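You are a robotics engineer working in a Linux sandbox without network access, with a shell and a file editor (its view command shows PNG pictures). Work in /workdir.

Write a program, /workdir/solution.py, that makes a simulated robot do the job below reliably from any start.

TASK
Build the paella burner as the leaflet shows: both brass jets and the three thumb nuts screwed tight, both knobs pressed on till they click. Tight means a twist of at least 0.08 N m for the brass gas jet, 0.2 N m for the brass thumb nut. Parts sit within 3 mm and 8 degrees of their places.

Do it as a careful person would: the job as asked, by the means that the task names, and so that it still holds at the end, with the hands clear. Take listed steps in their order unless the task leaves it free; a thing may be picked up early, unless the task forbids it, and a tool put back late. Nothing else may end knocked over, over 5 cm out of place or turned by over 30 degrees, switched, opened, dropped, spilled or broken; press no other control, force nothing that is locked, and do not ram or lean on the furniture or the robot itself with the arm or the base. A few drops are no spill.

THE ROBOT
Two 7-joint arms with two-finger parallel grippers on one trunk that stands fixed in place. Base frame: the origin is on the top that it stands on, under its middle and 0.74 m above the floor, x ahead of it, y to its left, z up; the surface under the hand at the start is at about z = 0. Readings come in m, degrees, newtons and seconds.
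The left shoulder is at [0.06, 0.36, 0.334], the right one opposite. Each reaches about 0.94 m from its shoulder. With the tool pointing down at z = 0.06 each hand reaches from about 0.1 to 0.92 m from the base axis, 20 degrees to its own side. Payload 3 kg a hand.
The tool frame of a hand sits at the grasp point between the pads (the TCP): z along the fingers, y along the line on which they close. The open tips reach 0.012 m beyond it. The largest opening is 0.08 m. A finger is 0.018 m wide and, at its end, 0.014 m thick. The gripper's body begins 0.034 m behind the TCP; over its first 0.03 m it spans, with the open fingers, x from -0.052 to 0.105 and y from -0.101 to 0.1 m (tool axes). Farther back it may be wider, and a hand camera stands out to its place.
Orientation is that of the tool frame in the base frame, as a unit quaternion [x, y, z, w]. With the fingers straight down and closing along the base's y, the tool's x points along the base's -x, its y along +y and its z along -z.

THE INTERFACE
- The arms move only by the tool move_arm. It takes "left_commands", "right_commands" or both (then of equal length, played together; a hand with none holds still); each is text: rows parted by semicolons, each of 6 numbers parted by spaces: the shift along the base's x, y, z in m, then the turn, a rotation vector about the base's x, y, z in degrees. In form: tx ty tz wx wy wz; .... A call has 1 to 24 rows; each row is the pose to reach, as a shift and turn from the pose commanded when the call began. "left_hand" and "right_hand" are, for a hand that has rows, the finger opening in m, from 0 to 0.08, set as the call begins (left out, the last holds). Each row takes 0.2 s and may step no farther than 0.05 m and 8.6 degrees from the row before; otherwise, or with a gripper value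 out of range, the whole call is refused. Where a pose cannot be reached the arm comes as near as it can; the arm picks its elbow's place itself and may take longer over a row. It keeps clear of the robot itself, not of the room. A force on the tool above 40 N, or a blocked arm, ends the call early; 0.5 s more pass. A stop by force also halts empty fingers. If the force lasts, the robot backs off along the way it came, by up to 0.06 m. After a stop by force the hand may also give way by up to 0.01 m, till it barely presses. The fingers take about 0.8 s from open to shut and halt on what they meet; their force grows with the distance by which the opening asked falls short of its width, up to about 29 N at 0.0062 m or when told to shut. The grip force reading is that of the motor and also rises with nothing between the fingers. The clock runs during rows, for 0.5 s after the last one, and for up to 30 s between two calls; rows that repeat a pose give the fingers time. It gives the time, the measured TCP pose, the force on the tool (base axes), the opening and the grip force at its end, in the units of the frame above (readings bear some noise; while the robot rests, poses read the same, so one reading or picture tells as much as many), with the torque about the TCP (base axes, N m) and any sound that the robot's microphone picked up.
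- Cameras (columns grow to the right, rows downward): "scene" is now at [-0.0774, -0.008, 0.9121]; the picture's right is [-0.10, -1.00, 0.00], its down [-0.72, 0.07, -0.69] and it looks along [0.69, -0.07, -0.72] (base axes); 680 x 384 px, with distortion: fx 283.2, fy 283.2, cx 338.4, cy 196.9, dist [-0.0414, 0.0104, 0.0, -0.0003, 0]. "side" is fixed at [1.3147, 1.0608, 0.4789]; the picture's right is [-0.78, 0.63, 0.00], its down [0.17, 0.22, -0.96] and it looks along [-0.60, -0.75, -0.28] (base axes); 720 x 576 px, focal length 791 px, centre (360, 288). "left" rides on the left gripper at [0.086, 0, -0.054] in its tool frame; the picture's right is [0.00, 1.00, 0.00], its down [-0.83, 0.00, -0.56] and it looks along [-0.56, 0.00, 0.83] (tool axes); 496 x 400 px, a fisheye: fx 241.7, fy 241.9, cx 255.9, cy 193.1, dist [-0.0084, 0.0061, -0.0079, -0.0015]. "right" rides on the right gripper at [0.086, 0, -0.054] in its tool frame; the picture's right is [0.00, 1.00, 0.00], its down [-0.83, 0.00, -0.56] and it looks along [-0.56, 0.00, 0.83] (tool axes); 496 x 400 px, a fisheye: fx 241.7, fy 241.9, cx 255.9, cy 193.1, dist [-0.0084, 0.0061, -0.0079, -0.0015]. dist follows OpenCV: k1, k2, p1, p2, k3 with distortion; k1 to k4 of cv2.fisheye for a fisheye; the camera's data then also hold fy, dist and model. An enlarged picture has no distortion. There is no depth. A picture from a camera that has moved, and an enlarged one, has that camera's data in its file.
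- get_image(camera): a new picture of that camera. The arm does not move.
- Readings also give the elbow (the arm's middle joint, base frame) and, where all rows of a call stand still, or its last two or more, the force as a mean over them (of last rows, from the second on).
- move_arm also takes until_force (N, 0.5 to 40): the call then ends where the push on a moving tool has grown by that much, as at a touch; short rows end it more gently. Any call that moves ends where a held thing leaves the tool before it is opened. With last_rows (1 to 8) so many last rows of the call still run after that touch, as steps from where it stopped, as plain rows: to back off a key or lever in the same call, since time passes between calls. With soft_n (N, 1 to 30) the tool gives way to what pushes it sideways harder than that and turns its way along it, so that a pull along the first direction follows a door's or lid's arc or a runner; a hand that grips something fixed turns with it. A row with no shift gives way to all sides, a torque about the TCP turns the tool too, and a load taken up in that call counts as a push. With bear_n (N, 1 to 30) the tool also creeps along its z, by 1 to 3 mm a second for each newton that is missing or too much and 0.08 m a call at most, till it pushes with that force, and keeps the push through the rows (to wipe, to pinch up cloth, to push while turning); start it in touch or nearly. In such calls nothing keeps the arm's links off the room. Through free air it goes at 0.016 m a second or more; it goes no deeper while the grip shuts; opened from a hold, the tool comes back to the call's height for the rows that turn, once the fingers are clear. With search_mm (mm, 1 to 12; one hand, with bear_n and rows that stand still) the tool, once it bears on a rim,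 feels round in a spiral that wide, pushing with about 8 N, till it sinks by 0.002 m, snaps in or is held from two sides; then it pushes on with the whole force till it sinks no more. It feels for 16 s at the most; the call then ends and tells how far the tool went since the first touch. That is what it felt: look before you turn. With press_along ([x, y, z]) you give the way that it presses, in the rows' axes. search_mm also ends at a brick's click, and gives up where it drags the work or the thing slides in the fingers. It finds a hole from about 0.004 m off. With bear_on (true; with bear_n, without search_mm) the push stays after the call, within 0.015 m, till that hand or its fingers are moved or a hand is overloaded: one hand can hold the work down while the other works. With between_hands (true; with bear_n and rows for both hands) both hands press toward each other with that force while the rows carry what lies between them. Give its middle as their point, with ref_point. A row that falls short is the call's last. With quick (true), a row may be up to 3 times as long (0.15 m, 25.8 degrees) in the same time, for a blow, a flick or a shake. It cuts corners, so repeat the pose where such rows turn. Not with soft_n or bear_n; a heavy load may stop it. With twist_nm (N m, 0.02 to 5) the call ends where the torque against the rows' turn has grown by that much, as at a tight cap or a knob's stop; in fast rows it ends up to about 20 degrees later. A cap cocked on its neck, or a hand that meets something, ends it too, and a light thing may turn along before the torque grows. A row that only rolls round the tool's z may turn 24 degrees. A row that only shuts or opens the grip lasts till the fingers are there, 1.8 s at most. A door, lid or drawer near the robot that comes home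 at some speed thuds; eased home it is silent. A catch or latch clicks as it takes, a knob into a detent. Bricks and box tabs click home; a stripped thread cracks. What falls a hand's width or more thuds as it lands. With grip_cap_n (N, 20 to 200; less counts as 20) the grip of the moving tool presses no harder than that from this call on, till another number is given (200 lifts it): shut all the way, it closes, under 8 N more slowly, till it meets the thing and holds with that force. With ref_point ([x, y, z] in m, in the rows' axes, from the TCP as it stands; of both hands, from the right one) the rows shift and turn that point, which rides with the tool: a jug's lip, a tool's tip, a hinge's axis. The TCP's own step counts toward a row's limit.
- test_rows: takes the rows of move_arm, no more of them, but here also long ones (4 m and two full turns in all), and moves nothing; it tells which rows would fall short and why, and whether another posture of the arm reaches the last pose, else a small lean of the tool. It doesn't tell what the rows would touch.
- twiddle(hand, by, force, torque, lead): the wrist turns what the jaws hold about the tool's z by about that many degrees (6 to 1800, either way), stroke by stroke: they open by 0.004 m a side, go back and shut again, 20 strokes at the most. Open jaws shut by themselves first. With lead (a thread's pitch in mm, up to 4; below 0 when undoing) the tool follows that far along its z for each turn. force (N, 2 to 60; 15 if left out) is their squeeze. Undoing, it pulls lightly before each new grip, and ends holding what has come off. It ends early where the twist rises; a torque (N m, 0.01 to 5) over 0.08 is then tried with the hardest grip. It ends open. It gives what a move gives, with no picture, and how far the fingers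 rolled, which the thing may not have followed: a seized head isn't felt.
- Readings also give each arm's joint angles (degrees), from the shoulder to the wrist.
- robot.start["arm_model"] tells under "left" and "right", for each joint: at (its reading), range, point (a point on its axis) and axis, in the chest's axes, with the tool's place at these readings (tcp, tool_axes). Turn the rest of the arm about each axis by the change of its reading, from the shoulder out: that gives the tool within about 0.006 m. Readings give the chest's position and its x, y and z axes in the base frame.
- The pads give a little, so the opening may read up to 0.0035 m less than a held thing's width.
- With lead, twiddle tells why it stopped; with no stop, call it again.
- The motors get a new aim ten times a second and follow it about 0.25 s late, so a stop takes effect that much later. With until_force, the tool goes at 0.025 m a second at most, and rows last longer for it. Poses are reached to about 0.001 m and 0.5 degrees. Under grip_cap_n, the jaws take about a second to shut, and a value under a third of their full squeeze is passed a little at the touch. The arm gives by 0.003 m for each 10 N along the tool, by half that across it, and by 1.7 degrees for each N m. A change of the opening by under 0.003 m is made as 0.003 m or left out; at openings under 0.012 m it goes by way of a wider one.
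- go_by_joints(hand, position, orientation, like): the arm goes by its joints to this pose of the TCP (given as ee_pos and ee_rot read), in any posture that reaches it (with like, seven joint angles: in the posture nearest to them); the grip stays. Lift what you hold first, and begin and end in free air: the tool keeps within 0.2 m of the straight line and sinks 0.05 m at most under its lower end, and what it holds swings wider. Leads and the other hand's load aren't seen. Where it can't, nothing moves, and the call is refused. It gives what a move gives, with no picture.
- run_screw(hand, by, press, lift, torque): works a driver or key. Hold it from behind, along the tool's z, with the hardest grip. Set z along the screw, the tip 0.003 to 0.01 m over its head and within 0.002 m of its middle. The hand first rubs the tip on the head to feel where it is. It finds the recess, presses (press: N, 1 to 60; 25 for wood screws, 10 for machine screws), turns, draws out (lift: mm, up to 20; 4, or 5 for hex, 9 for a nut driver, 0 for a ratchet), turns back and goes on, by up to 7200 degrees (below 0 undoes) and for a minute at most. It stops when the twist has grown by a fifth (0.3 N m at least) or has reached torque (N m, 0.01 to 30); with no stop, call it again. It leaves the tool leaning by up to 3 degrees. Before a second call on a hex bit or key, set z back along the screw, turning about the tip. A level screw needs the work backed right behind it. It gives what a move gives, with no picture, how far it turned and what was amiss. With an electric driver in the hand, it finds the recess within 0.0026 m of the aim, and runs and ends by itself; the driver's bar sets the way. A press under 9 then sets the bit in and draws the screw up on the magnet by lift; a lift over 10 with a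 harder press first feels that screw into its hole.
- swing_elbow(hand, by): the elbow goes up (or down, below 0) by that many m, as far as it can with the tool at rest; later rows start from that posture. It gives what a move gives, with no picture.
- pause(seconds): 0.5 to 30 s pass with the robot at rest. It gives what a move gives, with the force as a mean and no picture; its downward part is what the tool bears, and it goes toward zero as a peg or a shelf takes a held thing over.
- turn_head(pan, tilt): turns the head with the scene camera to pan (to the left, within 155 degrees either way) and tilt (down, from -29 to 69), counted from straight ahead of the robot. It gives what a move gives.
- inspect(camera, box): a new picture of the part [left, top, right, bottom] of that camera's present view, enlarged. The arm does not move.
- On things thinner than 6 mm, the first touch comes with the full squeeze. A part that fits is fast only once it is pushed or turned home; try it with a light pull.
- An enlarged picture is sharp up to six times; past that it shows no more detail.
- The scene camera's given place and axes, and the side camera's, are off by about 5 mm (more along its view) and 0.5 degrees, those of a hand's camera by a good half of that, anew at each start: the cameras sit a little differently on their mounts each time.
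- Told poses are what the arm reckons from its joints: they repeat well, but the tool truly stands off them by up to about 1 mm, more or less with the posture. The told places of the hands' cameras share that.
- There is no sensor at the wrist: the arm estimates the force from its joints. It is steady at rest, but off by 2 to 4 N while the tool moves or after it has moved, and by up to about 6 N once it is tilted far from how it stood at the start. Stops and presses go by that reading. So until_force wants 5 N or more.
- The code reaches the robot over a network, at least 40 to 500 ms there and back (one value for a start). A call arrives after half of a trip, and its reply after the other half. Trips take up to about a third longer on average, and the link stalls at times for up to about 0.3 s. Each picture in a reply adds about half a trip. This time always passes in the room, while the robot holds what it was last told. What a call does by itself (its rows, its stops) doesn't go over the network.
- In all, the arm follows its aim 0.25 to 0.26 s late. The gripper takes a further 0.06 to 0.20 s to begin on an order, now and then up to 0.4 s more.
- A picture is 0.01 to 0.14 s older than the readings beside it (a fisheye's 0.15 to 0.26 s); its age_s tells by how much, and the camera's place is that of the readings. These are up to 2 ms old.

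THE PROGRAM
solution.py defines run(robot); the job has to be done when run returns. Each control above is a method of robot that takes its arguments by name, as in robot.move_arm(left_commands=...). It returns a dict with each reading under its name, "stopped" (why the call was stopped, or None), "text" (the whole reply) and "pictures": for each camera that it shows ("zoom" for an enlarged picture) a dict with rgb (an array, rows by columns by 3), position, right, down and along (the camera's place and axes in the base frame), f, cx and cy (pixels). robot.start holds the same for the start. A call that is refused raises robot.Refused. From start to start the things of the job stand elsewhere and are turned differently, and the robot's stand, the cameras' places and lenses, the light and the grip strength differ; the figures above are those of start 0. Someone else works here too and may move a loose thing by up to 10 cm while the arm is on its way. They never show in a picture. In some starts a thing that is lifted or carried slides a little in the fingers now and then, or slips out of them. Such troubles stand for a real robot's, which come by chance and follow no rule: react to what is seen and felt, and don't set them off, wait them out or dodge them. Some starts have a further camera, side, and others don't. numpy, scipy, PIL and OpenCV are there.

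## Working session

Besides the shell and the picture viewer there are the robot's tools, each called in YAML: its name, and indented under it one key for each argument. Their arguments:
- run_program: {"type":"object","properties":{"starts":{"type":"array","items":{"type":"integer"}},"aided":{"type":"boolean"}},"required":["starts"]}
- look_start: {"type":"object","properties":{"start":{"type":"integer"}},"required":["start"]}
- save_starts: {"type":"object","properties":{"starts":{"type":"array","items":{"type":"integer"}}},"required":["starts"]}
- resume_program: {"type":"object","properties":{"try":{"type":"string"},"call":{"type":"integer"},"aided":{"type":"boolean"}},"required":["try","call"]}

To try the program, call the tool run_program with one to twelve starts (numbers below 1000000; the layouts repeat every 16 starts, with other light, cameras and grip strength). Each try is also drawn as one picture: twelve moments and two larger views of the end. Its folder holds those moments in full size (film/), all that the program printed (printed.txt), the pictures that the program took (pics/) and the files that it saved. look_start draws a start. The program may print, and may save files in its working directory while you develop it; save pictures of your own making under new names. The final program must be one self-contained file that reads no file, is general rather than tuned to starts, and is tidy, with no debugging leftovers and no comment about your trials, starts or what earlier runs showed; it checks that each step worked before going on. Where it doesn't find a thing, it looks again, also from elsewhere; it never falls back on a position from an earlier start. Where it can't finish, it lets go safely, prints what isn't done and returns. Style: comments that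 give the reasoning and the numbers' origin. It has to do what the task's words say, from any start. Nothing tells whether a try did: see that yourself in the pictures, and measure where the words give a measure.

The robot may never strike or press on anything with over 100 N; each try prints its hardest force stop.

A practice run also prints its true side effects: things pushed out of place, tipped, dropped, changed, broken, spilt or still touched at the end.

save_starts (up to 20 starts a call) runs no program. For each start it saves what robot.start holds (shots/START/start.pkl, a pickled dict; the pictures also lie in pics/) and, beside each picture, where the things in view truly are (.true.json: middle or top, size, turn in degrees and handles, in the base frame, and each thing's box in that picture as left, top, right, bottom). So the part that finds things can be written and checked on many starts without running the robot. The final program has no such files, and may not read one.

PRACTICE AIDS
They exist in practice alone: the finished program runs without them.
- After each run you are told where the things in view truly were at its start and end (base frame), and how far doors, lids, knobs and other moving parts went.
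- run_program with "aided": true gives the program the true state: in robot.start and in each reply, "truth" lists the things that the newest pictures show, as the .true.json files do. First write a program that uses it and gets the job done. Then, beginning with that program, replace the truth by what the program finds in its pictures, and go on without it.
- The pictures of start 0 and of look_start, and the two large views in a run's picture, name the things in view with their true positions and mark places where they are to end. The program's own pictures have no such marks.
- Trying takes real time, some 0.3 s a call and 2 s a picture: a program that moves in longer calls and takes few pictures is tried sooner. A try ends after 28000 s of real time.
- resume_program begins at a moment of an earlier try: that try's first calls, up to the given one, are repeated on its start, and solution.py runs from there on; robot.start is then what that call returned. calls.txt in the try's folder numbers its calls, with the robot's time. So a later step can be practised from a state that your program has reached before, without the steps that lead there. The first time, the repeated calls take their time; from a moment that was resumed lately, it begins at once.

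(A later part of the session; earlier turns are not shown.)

```bash
cd /workdir/src; cat a_shapes.py
```

```text
"""Builds the paella burner in the leaflet's order, guided by the two hand cameras.

Every thing has a mesh whose edges are fitted to enlarged pictures. Just before a part goes in,
it and the base are measured in the same pictures, so the errors of arm and camera cancel. It is
then lowered by touch, and looked at again once the hand has let go.

Lengths are in mm and angles in degrees; only Arm talks to the robot, in metres. A pose is a 4 x 4
matrix. A hand's frame has its origin at the TCP, z up the fingers, y along the line on which they
close and x pointing away from the camera.
"""
import functools
import itertools
from dataclasses import dataclass

import cv2
import numpy as np
from numpy.linalg import inv, norm
from scipy.spatial import ConvexHull, cKDTree
from scipy.spatial.transform import Rotation


# ---------------------------------------------------------------------------------------- poses

def turn(vector):
    return Rotation.from_rotvec(vector, degrees=True).as_matrix()


def rotvec(matrix):
    return Rotation.from_matrix(matrix[:3, :3]).as_rotvec(degrees=True)


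def frame(at=(0, 0, 0), yaw=0, lean=(0, 0, 0)):
    """The pose that is turned by yaw about the vertical, then leant by a rotation vector."""
    pose = np.eye(4)
    pose[:3, :3] = turn(lean) @ turn((0, 0, yaw))
    pose[:3, 3] = at
    return pose


def lean_of(pose):
    axis = np.cross((0, 0, 1), pose[:3, 2])
    size = norm(axis)
    return axis / size * np.degrees(np.arctan2(size, pose[2, 2])) if size > 1e-9 else np.zeros(3)


def yaw_of(pose):
    upright = turn(-lean_of(pose)) @ pose[:3, :3]
    return np.degrees(np.arctan2(upright[1, 0], upright[0, 0]))


def raised(pose, height):
    return frame((0, 0, height)) @ pose


def backed(hand, distance):
    """The pose drawn back along its own z."""
    return hand @ frame((0, 0, distance))


def apply(pose, points):
    return points @ pose[:3, :3].T + pose[:3, 3]


def polar(radius, angle, z=0):
    return np.array([radius * np.cos(np.radians(angle)), radius * np.sin(np.radians(angle)), z])


def wrap(angle):
    return (angle + 180) % 360 - 180


# --------------------------------------------------------------------------------------- meshes

def loft(loops, closed=False):
    """The solid (corners, triangles) skinned over loops of equal length; closed makes a ring."""
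    loops = np.asarray(loops, float)
    m, n = loops.shape[:2]
    i, j = np.mgrid[:m if closed else m - 1, :n].reshape(2, -1)
    a, b = i * n + j, i * n + (j + 1) % n
    c, d = (b + n) % (m * n), (a + n) % (m * n)
    corners, faces = loops.reshape(-1, 3), np.r_[np.c_[a, b, c], np.c_[a, c, d]]
    if not closed:
        k, last, hub = np.arange(n), (m - 1) * n, np.full(n, m * n)
        corners = np.r_[corners, loops[[0, -1]].mean(1)]
        faces = np.r_[faces, np.c_[hub, (k + 1) % n, k],
                      np.c_[hub + 1, last + k, last + (k + 1) % n]]
    outward = np.linalg.det(corners[faces]).sum() > 0
    return corners, faces if outward else faces[:, ::-1]


def lathe(profile, at=(0, 0, 0), sides=28, closed=False):
    """A solid of revolution from (radius, z) pairs."""
    angles = np.arange(sides) * 360 / sides
    return loft([[polar(r, a, z) + at for a in angles] for r, z in profile], closed)


def oblong(half_x, half_y, z, at=(0, 0, 0), yaw=0):
    loop = [(half_x, half_y, z), (-half_x, half_y, z), (-half_x, -half_y, z), (half_x, -half_y, z)]
    return apply(frame(at, yaw), np.array(loop))


def block(half_x, half_y, bottom, top, at=(0, 0, 0), yaw=0):
    return loft([oblong(half_x, half_y, z, at, yaw) for z in (bottom, top)])


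class Shape:
    """A triangle mesh. Its apparent width may be off by the share slack, an edge by play mm."""

    def __init__(self, solids, slack=0.001, play=0.3):
        starts = np.cumsum([0] + [len(corners) for corners, _ in solids])
        self.corners = np.concatenate([corners for corners, _ in solids])
        self.faces = np.concatenate([faces + start for (_, faces), start in zip(solids, starts)])
        self.slack, self.play = slack, play
        low, high = self.corners.min(0), self.corners.max(0)
        self.middle = (low + high) / 2
        self.radius = norm(self.corners - self.middle, axis=1).max()
        triangles = self.corners[self.faces]
        self.centres = triangles.mean(1)
        self.areas = np.cross(triangles[:, 1] - triangles[:, 0], triangles[:, 2] - triangles[:, 0])
        # The solids are closed, so sorting lists every edge twice in a row, once for each face.
        pairs = np.sort(self.faces[:, [0, 1, 1, 2, 2, 0]].reshape(-1, 2), axis=1)
        order = np.lexsort(pairs.T)
        self.edges, self.sides = pairs[order][::2], (order // 3).reshape(-1, 2)
        normals = self.areas / norm(self.areas, axis=1, keepdims=True)
        # Facets that meet at under 28 degrees stand for a smooth surface and show no line.
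        self.sharp = normals[self.sides].prod(1).sum(1) < np.cos(np.radians(28))

    def cloud(self):
        """Points about 3 mm apart along all edges, for keeping clear of the shape."""
        points = np.concatenate([np.linspace(a, b, int(norm(b - a) / 2) + 2)
                                 for a, b in self.corners[self.edges]])
        points = points[np.argsort(-points[:, 2])]
        return points[np.unique(np.round(points / 3), axis=0, return_index=True)[1]]

    def facing(self, eye):
        return ((eye - self.centres) * self.areas).sum(1)


# -------------------------------------------------------------------------------------- the kit
# The kit's sizes were measured in enlarged pictures, to about 0.2 mm. The base's frame lies on
# the table under the middle of the disc, with x toward the valve box.

STUDS = ((40, -30), (88, 30))           # radius and bearing, of the small and the large ring
POSTS = (300, 60, 180)                  # bearings, at radius 122
GUARDS = (0, 120, 240)                  # bearings, at radius 135, with pins 33 degrees each way
SPINDLES = ((174, -35), (174, 35))


def base_shape():
    rim = [polar(145.9, a) for a in np.linspace(24.5, 335.5, 80)]
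    rim = np.array(rim + [(160, -60.5, 0), (160, 60.5, 0)])
    solids = [loft([rim, rim + (0, 0, 8), 0.986 * rim + (0, 0, 10)])]
    # The valve box is 52 x 130 x 36.4, with its edges rounded by 4.
    arc = np.linspace(0, 90, 5)
    hubs = oblong(22, 60.8, 0, (173.9, 0, 0))
    levels = [(4, 0)] + [(0.1 + 3.9 * np.cos(a), 32.4 + 4 * np.sin(a)) for a in np.radians(arc)]
    solids.append(loft([[hub + polar(r, 90 * k + a, z) for k, hub in enumerate(hubs) for a in arc]
                        for r, z in levels]))
    for spot in SPINDLES:
        solids.append(lathe([(3.45, 36.4), (3.45, 46.2), (2.35, 48.4)], (*spot, 0), 20))
    for radius, bearing in STUDS:
        at = polar(radius, bearing)
        solids.append(lathe([(11.5, 10), (11.5, 16.15), (10.65, 17)], at))
        solids.append(lathe([(2.9, 17), (2.9, 24.9), (2, 26)], at, 20))
        socket = [(9.85, 10), (9.85, 46.5), (9.35, 47), (6.95, 47), (5.7, 45.8), (5.7, 33)]
        solids += [lathe(socket, polar(radius, bearing + a)) for a in (120, 240)]
    for bearing in POSTS:
        at = polar(122, bearing)
        solids.append(lathe([(10.9, 10), (10.9, 64), (9.9, 65)], at))
        solids.append(block(5.5, 5.5, 65, 76.4, at, bearing))
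        solids.append(lathe([(3, 76.4), (3, 87.4), (2, 89)], at, 20))
    for bearing in GUARDS:
        pin = [(3, 10), (3, 27.3), (1.4, 30)]
        solids += [lathe(pin, polar(135, bearing + a), 20) for a in (-33, 33)]
    return Shape(solids, slack=0.0003)


def ring_shapes(radius, ports):
    """The ring, the same without its ports, and its feet alone. x points to the spigot."""
    section = [(radius + x, 21 + z) for x, z, _ in (polar(8.9, a) for a in range(0, 360, 18))]
    tube = [lathe(section, sides=72, closed=True)]
    feet = [lathe([(10.8, 0), (11.65, 0.9), (11.65, 13)], (radius, 0, 0)),
            lathe([(15, 13), (15, 25), (14, 26)], (radius, 0, 0))]
    for bearing in (120, 240):
        feet.append(lathe([(4.8, 0), (4.8, 12)], polar(radius, bearing), 16))
        feet.append(lathe([(8.6, 12), (8.6, 16)], polar(radius, bearing), 16))
    dots = [lathe([(1.15, 29.8), (1.15, 30)], polar(radius, 360 * k / ports), 8)
            for k in range(ports)]
    return Shape(tube + feet + dots), Shape(tube + feet), Shape(feet)


def rest_shape():
    """The origin lies under the square hole, and x points to the tall block."""
    head = loft([oblong(h, h, z) for h, z in ((6.4, 0), (11.75, 0), (11.75, 11.6), (6.4, 11.6))],
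                closed=True)
    sections = ((11.75, 11.75, 11.4), (37.6, 37.6, 11.4), (40, 39.9, 35.4), (65.6, 69.6, 35.4))
    arm = loft([[(foot, -5.8, 0), (foot, 5.8, 0), (top, 5.8, z), (top, -5.8, z)]
                for foot, top, z in sections])
    return Shape([head, arm], slack=0.003)


def along_guard(angle):
    """The shift and turn along a guard's arc, which is one of radius 135."""
    return frame(polar(135, angle) - (135, 0, 0), angle)


def guard_shapes():
    """The guard, and its sleeves alone. The origin lies under its middle; x is the convex side."""
    section = np.array(((-1.55, 0, 0), (1.55, 0, 0), (1.55, 0, 70), (-1.55, 0, 70)))
    plate = loft([apply(along_guard(a), section) for a in np.linspace(-30.6, 30.6, 25)])
    tube = [(3.65, 0), (7.15, 0), (7.15, 29.2), (3.65, 29.2)]
    sleeves = [lathe(tube, along_guard(a)[:3, 3], closed=True) for a in (-33, 33)]
    return Shape([plate] + sleeves), Shape(sleeves)


# Jet, nut and knob have flutes 6 % deep: they get their mean radius, and slack for the rest.
JET_SHAPE = Shape([lathe([(7.3, 0), (7.35, 13.8), (2.95, 20), (0.9, 20), (0.9, 19)])], slack=0.02)
NUT_SHAPE = Shape([lathe([(3.33, 0.8), (4.15, 0), (8, 0), (8.5, 0.5), (8.5, 3.5), (11.6, 3.5),
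                          (12.6, 4.7), (12.6, 13.8), (11.5, 15), (4.15, 15), (3.33, 14.2)],
                         sides=36, closed=True)], slack=0.003)
KNOB_SHAPE = Shape([lathe([(3.6, 12), (3.6, 0.9), (4.5, 0), (15.9, 0), (14.9, 19), (12.7, 21)],
                          sides=36)], slack=0.008, play=0.5)
# The collar is the same either way up: its air holes lie at half height.
COLLAR_SHAPE = Shape([lathe([(12.5, 1), (13.5, 0), (16, 0), (16.5, 0.5), (16.5, 36.5), (16, 37),
                             (13.5, 37), (12.5, 36)], sides=36, closed=True)], slack=0.002)
BASE_SHAPE = base_shape()


@dataclass(eq=False)
class Grasp:
    pose: np.ndarray        # of the hand, in the part's frame
    width: float            # between the pads
    firm: bool = True       # good for fitting the part, not just for moving it aside

    @property
    def wide(self):
        return min(self.width + 8, 80)


@dataclass(eq=False)
class Kind:
    name: str
    shape: Shape
    colour: str
    seats: list             # where such parts end, in the base's frame
    entry: float            # height over the seat at which the part is clear of the base
    grasps: list
    symmetry: int = 360     # a turn by this much about its axis changes nothing
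    catch: float = 0        # height over the seat at which a thread or a clip takes it
    screws: bool = False
    feet: tuple = ((0, 0, 0),)      # the points that have to meet something on the base
    rough: Shape = None     # the shape without fine detail, for a first fit
    twins: list = None      # moves, in its own frame, after which it looks nearly the same
    key: Shape = None       # the little that tells these apart
    falls: tuple = ()       # the leans at which it can come to rest after a fall
    holds: tuple = ()       # the grasps for it then

    def __post_init__(self):
        self.rough = self.rough or self.shape
        # The ways in which it can rest on a floor, with its middle over the origin; upright first.
        self.stances = []
        for lean in ((0, 0, 0), *self.falls):
            x, y, _ = turn(lean) @ self.shape.middle
            lowest = (self.shape.corners @ turn(lean)[2]).min()
            self.stances.append(frame((-x, -y, -lowest), 0, lean))

    @property
    def round(self):
        return self.symmetry < 360


def all_round(height, width):
    return [Grasp(frame((0, 0, height), yaw), width) for yaw in range(0, 360, 10)]


def both_ways(at, yaw, width, firm=True):
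    return [Grasp(frame(at, yaw + half), width, firm) for half in (0, 180)]


def holds(at, yaw, lean, width):
    """The two grasps of a hand that comes from the side or from below."""
    return [Grasp(frame(at, yaw + half, lean), width, False) for half in (0, 180)]


def rolling(radius, height, inverted=None):
    """A round part on its side, or upside down, is taken by its foot, at these heights of the TCP.

    That leaves its top for the other hand. A hold 12 mm higher serves to move it out of a corner.
    """
    x = max(14.5 - radius, 5)                   # the fingertips pass its axis, short of the floor
    falls, fallen = [(0, -90, 0)], []
    for z, lean in ((height, 90), (height, 112), (height + 12, 90)):
        fallen += holds((x, 0, z), 0, (0, lean, 0), 2 * radius)
    if inverted is not None:
        falls.append((180, 0, 0))
        for yaw in range(0, 180, 20):
            fallen += holds((0, 0, inverted), yaw, (180, 0, 0), 2 * radius)
    return {'falls': falls, 'holds': fallen}


def ring_kind(name, stud, ports, light):
    radius, bearing = stud
    shape, rough, key = ring_shapes(radius, ports)
    # The boss over the spigot has the only upright walls, which keep the ring from drooping.
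    # A light ring can be moved by its round tube too.
    grasps = both_ways((radius, 0, 26.5), 90, 30)
    for angle in range(60, 301, 30) if light else ():
        grasps += both_ways(polar(radius, angle, 26.5), angle + 90, 18.5, firm=False)
    return Kind(name, shape, 'dark', [frame((0, 0, 35), bearing)], 12, grasps,
                feet=[polar(radius, a) for a in (0, 120, 240)], rough=rough,
                twins=[frame(yaw=a) for a in range(0, 360, 3)], key=key)


def rest_kind():
    # Held by its head, with the block away from the camera, a rest hides neither hole nor post.
    # Held by the block's top it could pivot, but there the palm clears a guard that stands near.
    grasps = ([Grasp(frame((0, 0, 14.5)), 23.5)] + both_ways((52, 0, 38.5), 0, 12, firm=False)
              + both_ways((54.6, 0, 38.5), 90, 30, firm=False))
    # On its side it is taken by the head, and upside down, where it slants, by the block.
    fallen = holds((50, 0, -2), 0, (0, 155, 0), 12)
    for side in (-1, 1):
        fallen += holds((-2.5, 14 * side, 5.8), 0, (-90 * side, 0, 0), 11.6)
        fallen += holds((0, 19 * side, 5.8), 90, (-90 * side, 0, 0), 23.5)
    seats = [frame(polar(122, a, 66), a + 180) for a in POSTS]
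    return Kind('pan rest', rest_shape(), 'dark', seats, 23, grasps,
                falls=[(90, 9, 0), (-90, 9, 0), (0, -155, 0)], holds=fallen)


def guard_kind():
    shape, key = guard_shapes()
    grasps = [grasp for a in (0, -5, 5, -12, 12) for grasp in
              both_ways(along_guard(a)[:3, 3] + (0, 0, 64), a + 90, 3, firm=abs(a) < 10)]
    # Lying on either face it is taken from edge to edge, near one end and leaning toward that end,
    # so that the other hand finds room along the top edge.
    fallen = holds((0, 0, 6), 90, (180, 0, 0), 3)
    places = ((1, 12), (1, 18), (-1, 25))       # the face that is up, and the angle along the arc
    for (face, angle), end, splay in itertools.product(places, (-1, 1), (6, 20)):
        pose = frame(along_guard(angle * end)[:3, 3] + (5 * face, 0, 35), splay * face * end)
        fallen += [Grasp(pose @ hold.pose, 70, False)
                   for hold in holds((0, 0, 0), 90, (0, 90 * face, 0), 70)]
    # It falls onto a face, onto its top edge, or aslant across the tray's rim.
    return Kind('wind guard', shape, 'steel', [frame(polar(135, a, 10), a) for a in GUARDS], 20,
                grasps, feet=[along_guard(a)[:3, 3] for a in (-33, 33)],
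                twins=[along_guard(a) for a in np.arange(-20, 20.1, 0.8)], key=key,
                falls=[(0, lean, 0) for lean in (-100, 90, 180, -125, 108)], holds=fallen)


# In the leaflet's order.
KINDS = (
    Kind('jet', JET_SHAPE, 'brass', [frame(polar(r, a, 17)) for r, a in STUDS], 9,
         all_round(16, 14.5), symmetry=10, catch=3, screws=True, **rolling(7.25, -3)),
    Kind('air collar', COLLAR_SHAPE, 'steel', [frame(polar(r, a, 10)) for r, a in STUDS], 27,
         all_round(34, 33), symmetry=90, **rolling(16.5, 6)),
    ring_kind('small ring', STUDS[0], 28, light=True),
    ring_kind('large ring', STUDS[1], 61, light=False),
    rest_kind(),
    Kind('thumb nut', NUT_SHAPE, 'brass', [frame(polar(122, a, 77.5)) for a in POSTS], 12,
         all_round(16.5, 24), symmetry=10, catch=5.5, screws=True, **rolling(12, 3, 0.5)),
    guard_kind(),
    Kind('knob', KNOB_SHAPE, 'red', [frame((*spot, 36.4)) for spot in SPINDLES], 12,
         all_round(18, 30.5), symmetry=10, catch=1.5, **rolling(15.3, 4, 3)),
)
```

```bash
cd /workdir/src; cat b_vision.py c_arm.py
```

```text
# --------------------------------------------------------------------------------------- seeing

def gripper_shape(opening):
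    """What the fingers and the palm hide from the hand's own camera."""
    fingers = [loft([oblong(9.5, 8, -10, (0, side * (opening / 2 + 7.5), 0)),
                     oblong(10, 9, 9, (0, side * (opening / 2 + 8.5), 0)),
                     oblong(13, 15, 37, (0, side * (opening / 2 + 14.5), 0))]) for side in (-1, 1)]
    return Shape(fingers + [block(27, 105, 35, 80)])


class View:
    """An enlarged picture from a hand's camera, with the hand's pose at that moment."""

    def __init__(self, picture, hand, mount, opening):
        self.rgb, self.hand, self.mount = picture['rgb'], hand, mount
        self.f = picture['f']
        self.centre = np.array([picture['cx'], picture['cy']]) - 0.5
        self.size = np.array(self.rgb.shape[1::-1])
        self.gripper = (gripper_shape(opening), hand)
        # The square root evens out the grain, and lifts edges that lie in the shade.
        self.levels = [cv2.GaussianBlur(16 * np.sqrt(self.rgb.astype(np.float32) + 4), (0, 0), 0.8)]
        for _ in range(4):
            self.levels.append(cv2.pyrDown(self.levels[-1]))
        self.floors = [max(1.5, 2.5 * np.median(norm(np.diff(level, axis=1), axis=2)) / 3 ** 0.5)
                       for level in self.levels]
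        self.nearness = functools.cache(self.nearness)

    @property
    def camera(self):
        return self.hand @ self.mount

    def project(self, points):
        """Pixels and depths."""
        camera = self.camera
        local = (points - camera[:3, 3]) @ camera[:3, :3]
        return local[..., :2] / np.maximum(local[..., 2:], 1) * self.f + self.centre, local[..., 2]

    def shows(self, points, margin=4):
        pixels, depths = self.project(points)
        return ((pixels > margin) & (pixels < self.size - 1 - margin)).all(-1) & (depths > 20)

    def scale(self, point):
        """Pixels per mm at that point."""
        return self.f / max(self.project(point)[1], 20)

    def hidden(self, points, bodies):
        """Which points lie more than a mm behind one of these (shape, pose)."""
        pixels, depths = self.project(points)
        result = np.zeros(len(points), bool)
        for shape, pose in bodies if len(points) else ():
            corners, ranges = self.project(apply(pose, shape.corners))
            faces = shape.faces[shape.facing(apply(inv(pose), self.camera[:3, 3])) > 0]
            low, high, near = corners[faces].min(1), corners[faces].max(1), ranges[faces].min(1)
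            keep = ((near > 5) & (near < depths.max()) & (high > pixels.min(0)).all(1)
                    & (low < pixels.max(0)).all(1))
            faces, low, high = faces[keep], low[keep], high[keep]
            u, v = pixels[:, :1], pixels[:, 1:]
            i, j = np.nonzero((u >= low[:, 0]) & (u <= high[:, 0])
                              & (v >= low[:, 1]) & (v <= high[:, 1]))
            arms = corners[faces[j]] - pixels[i, None]
            a, b = arms[:, [1, 2, 0]], arms[:, [2, 0, 1]]
            shares = a[..., 0] * b[..., 1] - a[..., 1] * b[..., 0]
            shares /= shares.sum(1, keepdims=True) + 1e-12
            covered = (shares / ranges[faces[j]]).sum(1) * (depths[i] - 1.2) > 1
            result[i[(shares >= 0).all(1) & covered]] = True
        return result

    def outline(self, shape, pose, others=(), spacing=4.0):
        """Points on the shape's visible contours and creases, and their normals in the picture."""
        corners = apply(pose, shape.corners)
        pixels, depths = self.project(corners)
        first, second = (shape.facing(apply(inv(pose), self.camera[:3, 3])) > 0)[shape.sides].T
        edges = shape.edges[(first != second) | (shape.sharp & first & second)]
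        ends = pixels[edges]
        edges = edges[(depths[edges] > 20).all(1) & (ends.max(1) > 0).all(1)
                      & (ends.min(1) < self.size).all(1)]
        runs = pixels[edges[:, 1]] - pixels[edges[:, 0]]
        lengths = norm(runs, axis=1)
        marks = np.r_[0, np.cumsum(lengths)]
        along = np.arange(spacing / 2, marks[-1], spacing)
        k = np.searchsorted(marks, along) - 1
        share = ((along - marks[k]) / lengths[k])[:, None]
        points = corners[edges[k, 0]] * (1 - share) + corners[edges[k, 1]] * share
        normals = runs[k, ::-1] * (-1, 1) / lengths[k, None]
        keep = self.shows(points)
        keep[keep] = ~self.hidden(points[keep], [(shape, pose), self.gripper, *others])
        return points[keep], normals[keep]

    def edges_near(self, pixels, normals, reach):
        """Offset along each normal to the likeliest edge within reach pixels, and its strength."""
        level = int(np.clip(np.ceil(np.log2(reach / 7)), 0, 4))
        pixels, reach = pixels / 2 ** level, reach / 2 ** level
        steps = np.arange(-reach - 1.5, reach + 1.51, 0.5)
        profile = 0
        for aside in (-1.5, 0, 1.5):
            line = pixels + aside * normals[:, ::-1] * (-1, 1)
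            where = (line[:, None] + steps[:, None] * normals[:, None]).astype(np.float32)
            profile = profile + cv2.remap(self.levels[level], where, None, cv2.INTER_CUBIC,
                                          borderMode=cv2.BORDER_REPLICATE) / 3
        slope = norm(profile[:, 2:] - profile[:, :-2], axis=2) / 3 ** 0.5
        before, here, after, steps = slope[:, :-2], slope[:, 1:-1], slope[:, 2:], steps[2:-2]
        peaks = (here >= before) & (here > after) & (here > self.floors[level])
        merit = peaks * np.sqrt(here) * np.exp(-0.5 * (steps / (0.6 * reach)) ** 2)
        best = np.arange(len(pixels)), merit.argmax(1)
        a, b, c = before[best], here[best], after[best]
        offsets = steps[best[1]] + 0.25 * (a - c) / np.minimum(a - 2 * b + c, -1e-6)
        return offsets * 2 ** level, b * peaks[best]

    def nearness(self, level):
        """For eight directions, how near each pixel is to an edge that faces that way."""
        image = self.levels[level]
        dx, dy = (cv2.Sobel(image, cv2.CV_32F, *order) for order in ((1, 0), (0, 1)))
        floor = 8 * self.floors[level]                      # Sobel's kernel sums to 8
        edges = cv2.Canny(dx.astype(np.int16), dy.astype(np.int16), floor, 1.6 * floor,
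                          L2gradient=True) > 0
        facing = np.degrees(np.arctan2((2 * dx * dy).sum(2), (dx * dx - dy * dy).sum(2)))
        gaps = [cv2.distanceTransform(np.uint8(~(edges & (abs(wrap(facing - 45 * k)) < 45))),
                                      cv2.DIST_L2, 3) for k in range(8)]
        return np.exp(-0.5 * (np.minimum(gaps, 20) / 1.8) ** 2)

    def colours(self):
        """Masks of the kit's colours, with the light table taken for grey."""
        image = cv2.GaussianBlur(self.rgb.astype(np.float32), (0, 0), 1) + 6
        light = image.sum(2) >= np.percentile(image.sum(2), 60)
        r, g, b = np.moveaxis(image / np.median(image[light], axis=0), 2, 0)
        red, blue = r > 1.35 * g, b > 1.45 * r
        brass = ~red & (np.minimum(r, g) > 1.25 * b)
        steel = ~(red | blue | brass)
        glare = (self.rgb.max(2) > 235) & (g > 1.2)         # bleaches a face of any colour
        return {'red': red | glare, 'blue': blue, 'brass': brass | glare, 'steel': steel,
                'dark': steel & (g < 0.62)}

    def surface(self, shape, pose, count):
        """Points spread evenly over what the camera sees of the shape."""
        seen = np.maximum(shape.facing(apply(inv(pose), self.camera[:3, 3])), 0)
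        faces = np.searchsorted(np.cumsum(seen), (np.arange(count) + 0.5) / count * seen.sum())
        return apply(pose, shape.centres[faces])

    def read(self, image, points, *layer, level=0):
        """The values of an image at these points; 0 outside it."""
        pixels = self.project(points)[0]
        inside = ((pixels >= 0) & (pixels <= self.size - 1)).all(-1)
        limit = np.array(image.shape[:-3:-1]) - 1
        u, v = np.moveaxis(np.clip(pixels / 2 ** level + 0.5, 0, limit).astype(int), -1, 0)
        return image[(*layer, v, u)] * inside

    def colour_shares(self, shape, pose, colour, others=()):
        """The share of the shape's near side that is in view, and how much of it is so coloured."""
        points = self.surface(shape, pose, 60)
        points = points[self.shows(points) & ~self.hidden(points, [self.gripper, *others])]
        return len(points) / 60, self.read(self.colours[colour], points).sum() / max(len(points), 1)

    def match(self, shape, pose, shifts, step, others=(), colour=None):
        """For each shift of the pose, the share of its outline that lies near fitting edges."""
        scale = self.scale(apply(pose, shape.middle))
        level = int(np.clip(np.round(np.log2(step * scale / 3)), 0, 4))
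        points, normals = self.outline(shape, pose, others, max(3, shape.radius * scale / 20))
        scores = np.zeros(len(shifts))
        if len(points) < 8:
            return scores
        ways = np.round(np.degrees(np.arctan2(normals[:, 1], normals[:, 0])) / 22.5).astype(int) % 8
        alive = np.arange(len(shifts))
        if colour:
            surface = self.surface(shape, pose, 6) + shifts[:, None]
            alive = alive[self.read(self.colours[colour], surface).mean(1) >= 0.5]
        # A few points weed out nine shifts in ten, and the rest are scored in full.
        for count, keep in ((20, len(shifts)), (160, len(shifts) // 10 + 50)):
            some = np.unique(np.linspace(0, len(points) - 1, count).astype(int))
            alive = alive[np.argsort(-scores[alive])[:keep]]
            scores[:] = 0
            scores[alive] = self.read(self.nearness(level), points[some] + shifts[alive, None],
                                      ways[some], level=level).mean(1)
        return scores


def levers(gradients, points, axes):
    """How residuals change with shifts along these axes and turns about them."""
    spin = np.radians(np.cross(points - axes[:3, 3], gradients))
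    return np.c_[gradients @ axes[:3, :3], spin @ axes[:3, :3]]


def nudged(pose, change, axes):
    """The pose after a shift along these axes and a turn about them."""
    return axes @ frame(change[:3], 0, change[3:6]) @ inv(axes) @ pose


def fit(shape, pose, views, spread, reaches, others=(), axes=None, mount_spread=(1e-6,) * 6):
    """Pulls the shape's outline onto the edges in the views.

    spread tells how far the pose may be off: three shifts and three turns along axes, which are
    upright at the shape's origin if not given. Edges are sought within each of reaches (mm) in
    turn. With mount_spread, the camera's mount is corrected as well, in place. Returns the pose
    and the share of the outline that then lies on an edge, or None for it if too little shows.
    """
    axes = frame(pose[:3, 3]) if axes is None else axes
    stiffness = 1 / np.r_[spread, mount_spread, shape.slack] ** 2
    total = np.zeros(13)
    quality = None
    for reach in reaches:
        rows, offsets, weights, widths, tolerances = [], [], [], [], []
        for view in views:
            points, normals = view.outline(shape, pose, others, 3 if shape.radius < 30 else 5)
            if len(points) < 10:
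                continue
            pixels, depths = view.project(points)
            scale = view.f / np.median(depths)
            width = max(reach * scale, 2.5)
            offset, strength = view.edges_near(pixels, normals, width)
            slant = (normals * (pixels - view.centre)).sum(1)
            gradients = np.c_[normals * view.f, -slant] / depths[:, None] @ view.camera[:3, :3].T
            swell = (apply(inv(pose), points) * (1, 1, 0)) @ pose[:3, :3].T
            rows.append(np.c_[levers(gradients, points, axes),
                              -levers(gradients, points, view.camera), (gradients * swell).sum(1)])
            offsets.append(offset)
            # Neighbouring points err alike, so each counts as good to 2 pixels or 0.4 mm only.
            weights.append(strength / (strength + 4) / max(2, 0.4 * scale) ** 2)
            widths.append(np.full(len(points), 0.3 * width))
            tolerances.append(np.full(len(points), max(1, shape.play * scale)))
        if not rows:
            return pose, None
        rows, offsets, weights, widths, tolerances = map(
            np.concatenate, (rows, offsets, weights, widths, tolerances))
        change = np.zeros(13)
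        for softness in (3, 2, 1.5, 1, 1, 1):
            trust = weights / (1 + ((offsets - rows @ change) / (softness * widths)) ** 2) ** 2
            change = np.linalg.solve(rows.T @ (rows * trust[:, None]) + np.diag(stiffness),
                                     rows.T @ (trust * offsets) - stiffness * total)
        total[:12] += change[:12]
        pose = nudged(pose, change, axes)
        if max(mount_spread) > 1e-6:
            views[0].mount[:] = views[0].mount @ frame(change[6:9], 0, change[9:12])
        quality = ((weights > 0) & (abs(offsets - rows @ change) < tolerances)).mean()
    return pose, quality


def truest_twin(kind, pose, view):
    """Of the poses at which the part looks nearly the same, the one that its key shape confirms."""
    return max((pose @ twin for twin in kind.twins), key=lambda twin: view.match(
        kind.key, twin, np.zeros((1, 3)), 1.5, [(kind.rough, twin)])[0])


def best_fit(shape, starts, views, spread, reaches, others=(), axes=None):
    """The best of the fits from these starts, which are tried till one is beyond doubt."""
    best = starts[0], 0
    for start in starts:
        pose, quality = fit(shape, start, views, spread, reaches, others, axes)
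        best = max(best, (pose, quality or 0), key=lambda result: result[1])
        if best[1] > 0.8:
            break
    return best


# --------------------------------------------------------------------------------------- an arm

class Snag(Exception):
    """A step went wrong; it is begun anew from what can be seen."""


# The hand's outline as boxes (x from, x to, |y| from, |y| to, lowest z), which are open upward
# as the hand comes from above. A finger's |y| counts from its pad.
FINGER_BOXES = np.array([(-9, 9, 0, 14, -12), (-11, 11, 0, 27, 9)], float)
PALM_BOXES = np.array([(-26, 26, 0, 103, 35), (-33, 33, 0, 103, 52), (0, 54, 0, 18, 45),
                       (-107, 0, 0, 18, 49)], float)


def clearance(hand, grasp, cloud):
    """The least gap between the cloud and a hand that opens and shuts for this grasp."""
    shut, wide = grasp.width, grasp.wide
    points = apply(inv(hand), cloud)
    # What lies lower than the fingertips, or inside the part between them, is never in the way.
    x, y, z = points[(points[:, 2] > -14) & (norm(points[:, :2], axis=1) > shut / 2)].T
    boxes = np.r_[FINGER_BOXES + (0, 0, shut / 2, wide / 2, 0), PALM_BOXES].T[..., None]
    gaps = (np.maximum(boxes[0] - x, x - boxes[1]),
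            np.maximum(boxes[2] - abs(y), abs(y) - boxes[3]), boxes[4] - z)
    return np.sqrt((np.maximum(gaps, 0) ** 2).sum(0).min(initial=1e4))


@functools.cache
def hand_cloud(width):
    """Points that fill the last 100 mm of a hand as it lets go of a thing that wide."""
    boxes = np.r_[FINGER_BOXES + (0, 0, width / 2, width / 2 + 4, 0), PALM_BOXES]
    half = [np.stack(np.meshgrid(*(np.linspace(a, b, int(b - a) // 5 + 2) for a, b in
                                   (box[:2], box[2:4], (box[4], 88)))), -1).reshape(-1, 3)
            for box in boxes]
    return np.concatenate(half + [points * (1, -1, 1) for points in half])


class Arm:
    def __init__(self, robot, side):
        self.robot, self.side = robot, side
        self.sign = 1 if side == 'left' else -1
        self.shoulder = np.array([60, 360 * self.sign])
        self.heard, self.asked, self.calibrated = '', None, False
        self.note(robot.start)
        self.aim = self.pose            # where the present command makes the hand settle
        self.lens = robot.start['pictures'][side]
        self.told_mount = inv(self.pose) @ self.camera_in(self.lens)
        self.mount = self.told_mount.copy()

    @staticmethod
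    def camera_in(picture):
        camera = frame(1000 * np.array(picture['position']))
        axes = np.c_[picture['right'], picture['down'], picture['along']]
        camera[:3, :3] = Rotation.from_matrix(axes).as_matrix()
        return camera

    def note(self, reply):
        self.pose = frame(1000 * np.array(reply[self.side + '_ee_pos']))
        tool = Rotation.from_quat(reply[self.side + '_ee_rot'])
        self.pose[:3, :3] = tool.as_matrix() * (-1, 1, -1)
        self.opening = 1000 * reply[self.side + '_grip_width']
        self.joints = reply[self.side + '_joint angles']
        lines = reply['text'].splitlines()
        self.heard += ''.join(line for line in lines if line.startswith('heard'))

    @property
    def clicked(self):
        """Whether a clip was heard since the hand last took a part."""
        return 'snap' in self.heard or 'click' in self.heard

    def call(self, name, **arguments):
        try:
            reply = getattr(self.robot, name)(**arguments)
        except self.robot.Refused as refusal:
            raise Snag(f'{name} was refused: {refusal}') from None
        if self.side + '_ee_pos' in reply:
            self.note(reply)
        return reply

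    def wrist(self, hand):
        """The wrist's distance and bearing from the shoulder, and the last joint's angle."""
        out = apply(hand, np.array((0, 0, 210)))[:2] - self.shoulder
        bearing = np.degrees(np.arctan2(out[1], out[0]))
        # That joint counts from the forearm, which slopes down by about 50 degrees.
        x, y, _ = polar(1, bearing, -1.2) @ hand[:3, :3]
        return norm(out), bearing, wrap(45 - self.sign * np.degrees(np.arctan2(y, x))) - 45

    def ease(self, hand):
        """How far the pose lies within the arm's limits, in mm or degrees; outside, below 0."""
        distance, _, roll = self.wrist(hand)
        # With the fingers down the arm reaches 800 mm; its last joint runs from -209 to 119.
        return min((785 - distance) / 3, distance - 250, roll + 205, 115 - roll)

    def swing(self, start, goal):
        """The turn from one pose to the other, the way round that the last joint allows."""
        (_, b0, r0), (_, b1, r1) = self.wrist(start), self.wrist(goal)
        about = b1 - b0 + self.sign * (r1 - r0)
        return about + wrap(yaw_of(goal) - yaw_of(start) - about)

    def lift_elbow(self):
        """Undoes the elbow's sideways creep, which takes the upper arm leaning forward."""
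        if self.joints[1] > 10 and abs(self.joints[2]) > 15:
            self.call('swing_elbow', hand=self.side, by=0.3)
            self.aim = self.pose

    @property
    def twist(self):
        """How far upper arm or forearm has rolled. With the fingers down, it stays under 60."""
        return max(abs(self.joints[2]), abs(self.joints[4]))

    def straighten(self, goal):
        """Goes to a goal high over the table, in the plain posture with the elbow up."""
        tool = Rotation.from_matrix(goal[:3, :3] * (-1, 1, -1))
        self.call('go_by_joints', hand=self.side, position=(goal[:3, 3] / 1000).tolist(),
                  orientation=tool.as_quat().tolist(), like=[0, 5, 0, 105, 0, 72, -55])
        self.aim = self.pose

    def play(self, poses, opening=None, **options):
        """Runs through the poses. Returns why the robot stopped early, or None."""
        if opening not in (None, self.asked):
            options[self.side + '_hand'], self.asked = opening / 1000, opening
        for first in range(0, len(poses), 22):
            chunk, start = poses[first:first + 22], self.aim
            rows = [np.r_[(pose - start)[:3, 3] / 1000, rotvec(pose @ inv(start))]
                    for pose in chunk]
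            options[self.side + '_commands'] = '; '.join(
                ' '.join(f'{value:.5f}' for value in row) for row in rows)
            stopped = self.call('move_arm', **options)['stopped']
            self.aim = self.pose if stopped else chunk[-1]
            if stopped:
                self.asked = None if self.asked else self.asked     # it may have halted the fingers
                return stopped
        return None

    def line(self, goal, step):
        """The poses of a straight move. A row may turn by 8.6 degrees, or roll by 24."""
        start, swing = self.aim, self.swing(self.aim, goal)
        shift, lean = (goal - start)[:3, 3], lean_of(goal) - lean_of(start)
        rolls = norm(shift) < 2 and norm(lean) < 0.5
        count = max(norm(shift) / step, (abs(swing) + norm(lean)) / (20 if rolls else 8), 1)
        return [frame(start[:3, 3] + s * shift, yaw_of(start) + s * swing,
                      lean_of(start) + s * lean)
                for s in np.linspace(0, 1, int(np.ceil(count)) + 1)[1:]]

    def move(self, goal, step=45, settle=False, opening=None, guard=None):
        """A move through free air; guard is the force (N) at which it gives up."""
        # The arm follows 0.25 s late and a picture is as old again: three more rows cover both.
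        poses = self.line(goal, step) + [goal] * (3 if settle else 0)
        stopped = self.play(poses, opening, **({'until_force': guard} if guard else {}))
        if stopped:
            raise Snag(f'the {self.side} hand was stopped: {stopped}')
        miss = (self.pose - goal)[:3, 3]
        if norm(miss) > 8:
            raise Snag(f'the {self.side} hand fell short by {norm(miss):.0f} mm')
        if settle:
            # Friction scatters the resting place by 0.3 mm, so only a part of the miss is bias.
            bias = 0.3 * np.r_[miss, rotvec(self.pose @ inv(goal))]
            self.aim = nudged(goal, bias, frame(goal[:3, 3]))

    def feel(self, goal, force, step=1.5):
        """Moves slowly toward the goal, till the force has grown by that much. True at a touch."""
        start = self.aim
        if not self.play(self.line(goal, step), until_force=force):
            return False
        # After such a stop the command stays on its line, as far along it as the hand got.
        way = (goal - start)[:3, 3] / norm((goal - start)[:3, 3])
        self.aim = frame(way * (way @ (self.pose - start)[:3, 3])) @ start
        return True

    def grip(self, opening):
        self.play([self.aim], opening)

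    def look(self, point, radius):
        """An enlarged picture of what lies within radius of the point."""
        local = apply(inv(self.pose @ self.mount), point)
        across = np.linalg.svd(local[None])[2][1:]
        rays = local + np.array([polar(radius, a)[:2] for a in range(0, 360, 30)]) @ across
        off_axis = np.arctan2(norm(rays[:, :2], axis=1), rays[:, 2])
        pixels = (rays[:, :2] * (self.lens['f'] * off_axis / norm(rays[:, :2], axis=1))[:, None]
                  + (self.lens['cx'], self.lens['cy']))
        size = np.array(self.lens['rgb'].shape[1::-1]) - 1
        low = np.clip(pixels.min(0), 0, size - 40)
        high = np.clip(pixels.max(0), low + 40, size)
        picture = self.call('inspect', camera=self.side,
                            box=[int(v) for v in (*low, *high)])['pictures']['zoom']
        # The picture's axes are given more finely than the hand's own reading.
        hand = self.camera_in(picture) @ inv(self.told_mount)
        hand[:3, 3] = self.pose[:3, 3]
        return View(picture, hand, self.mount, self.opening)
```

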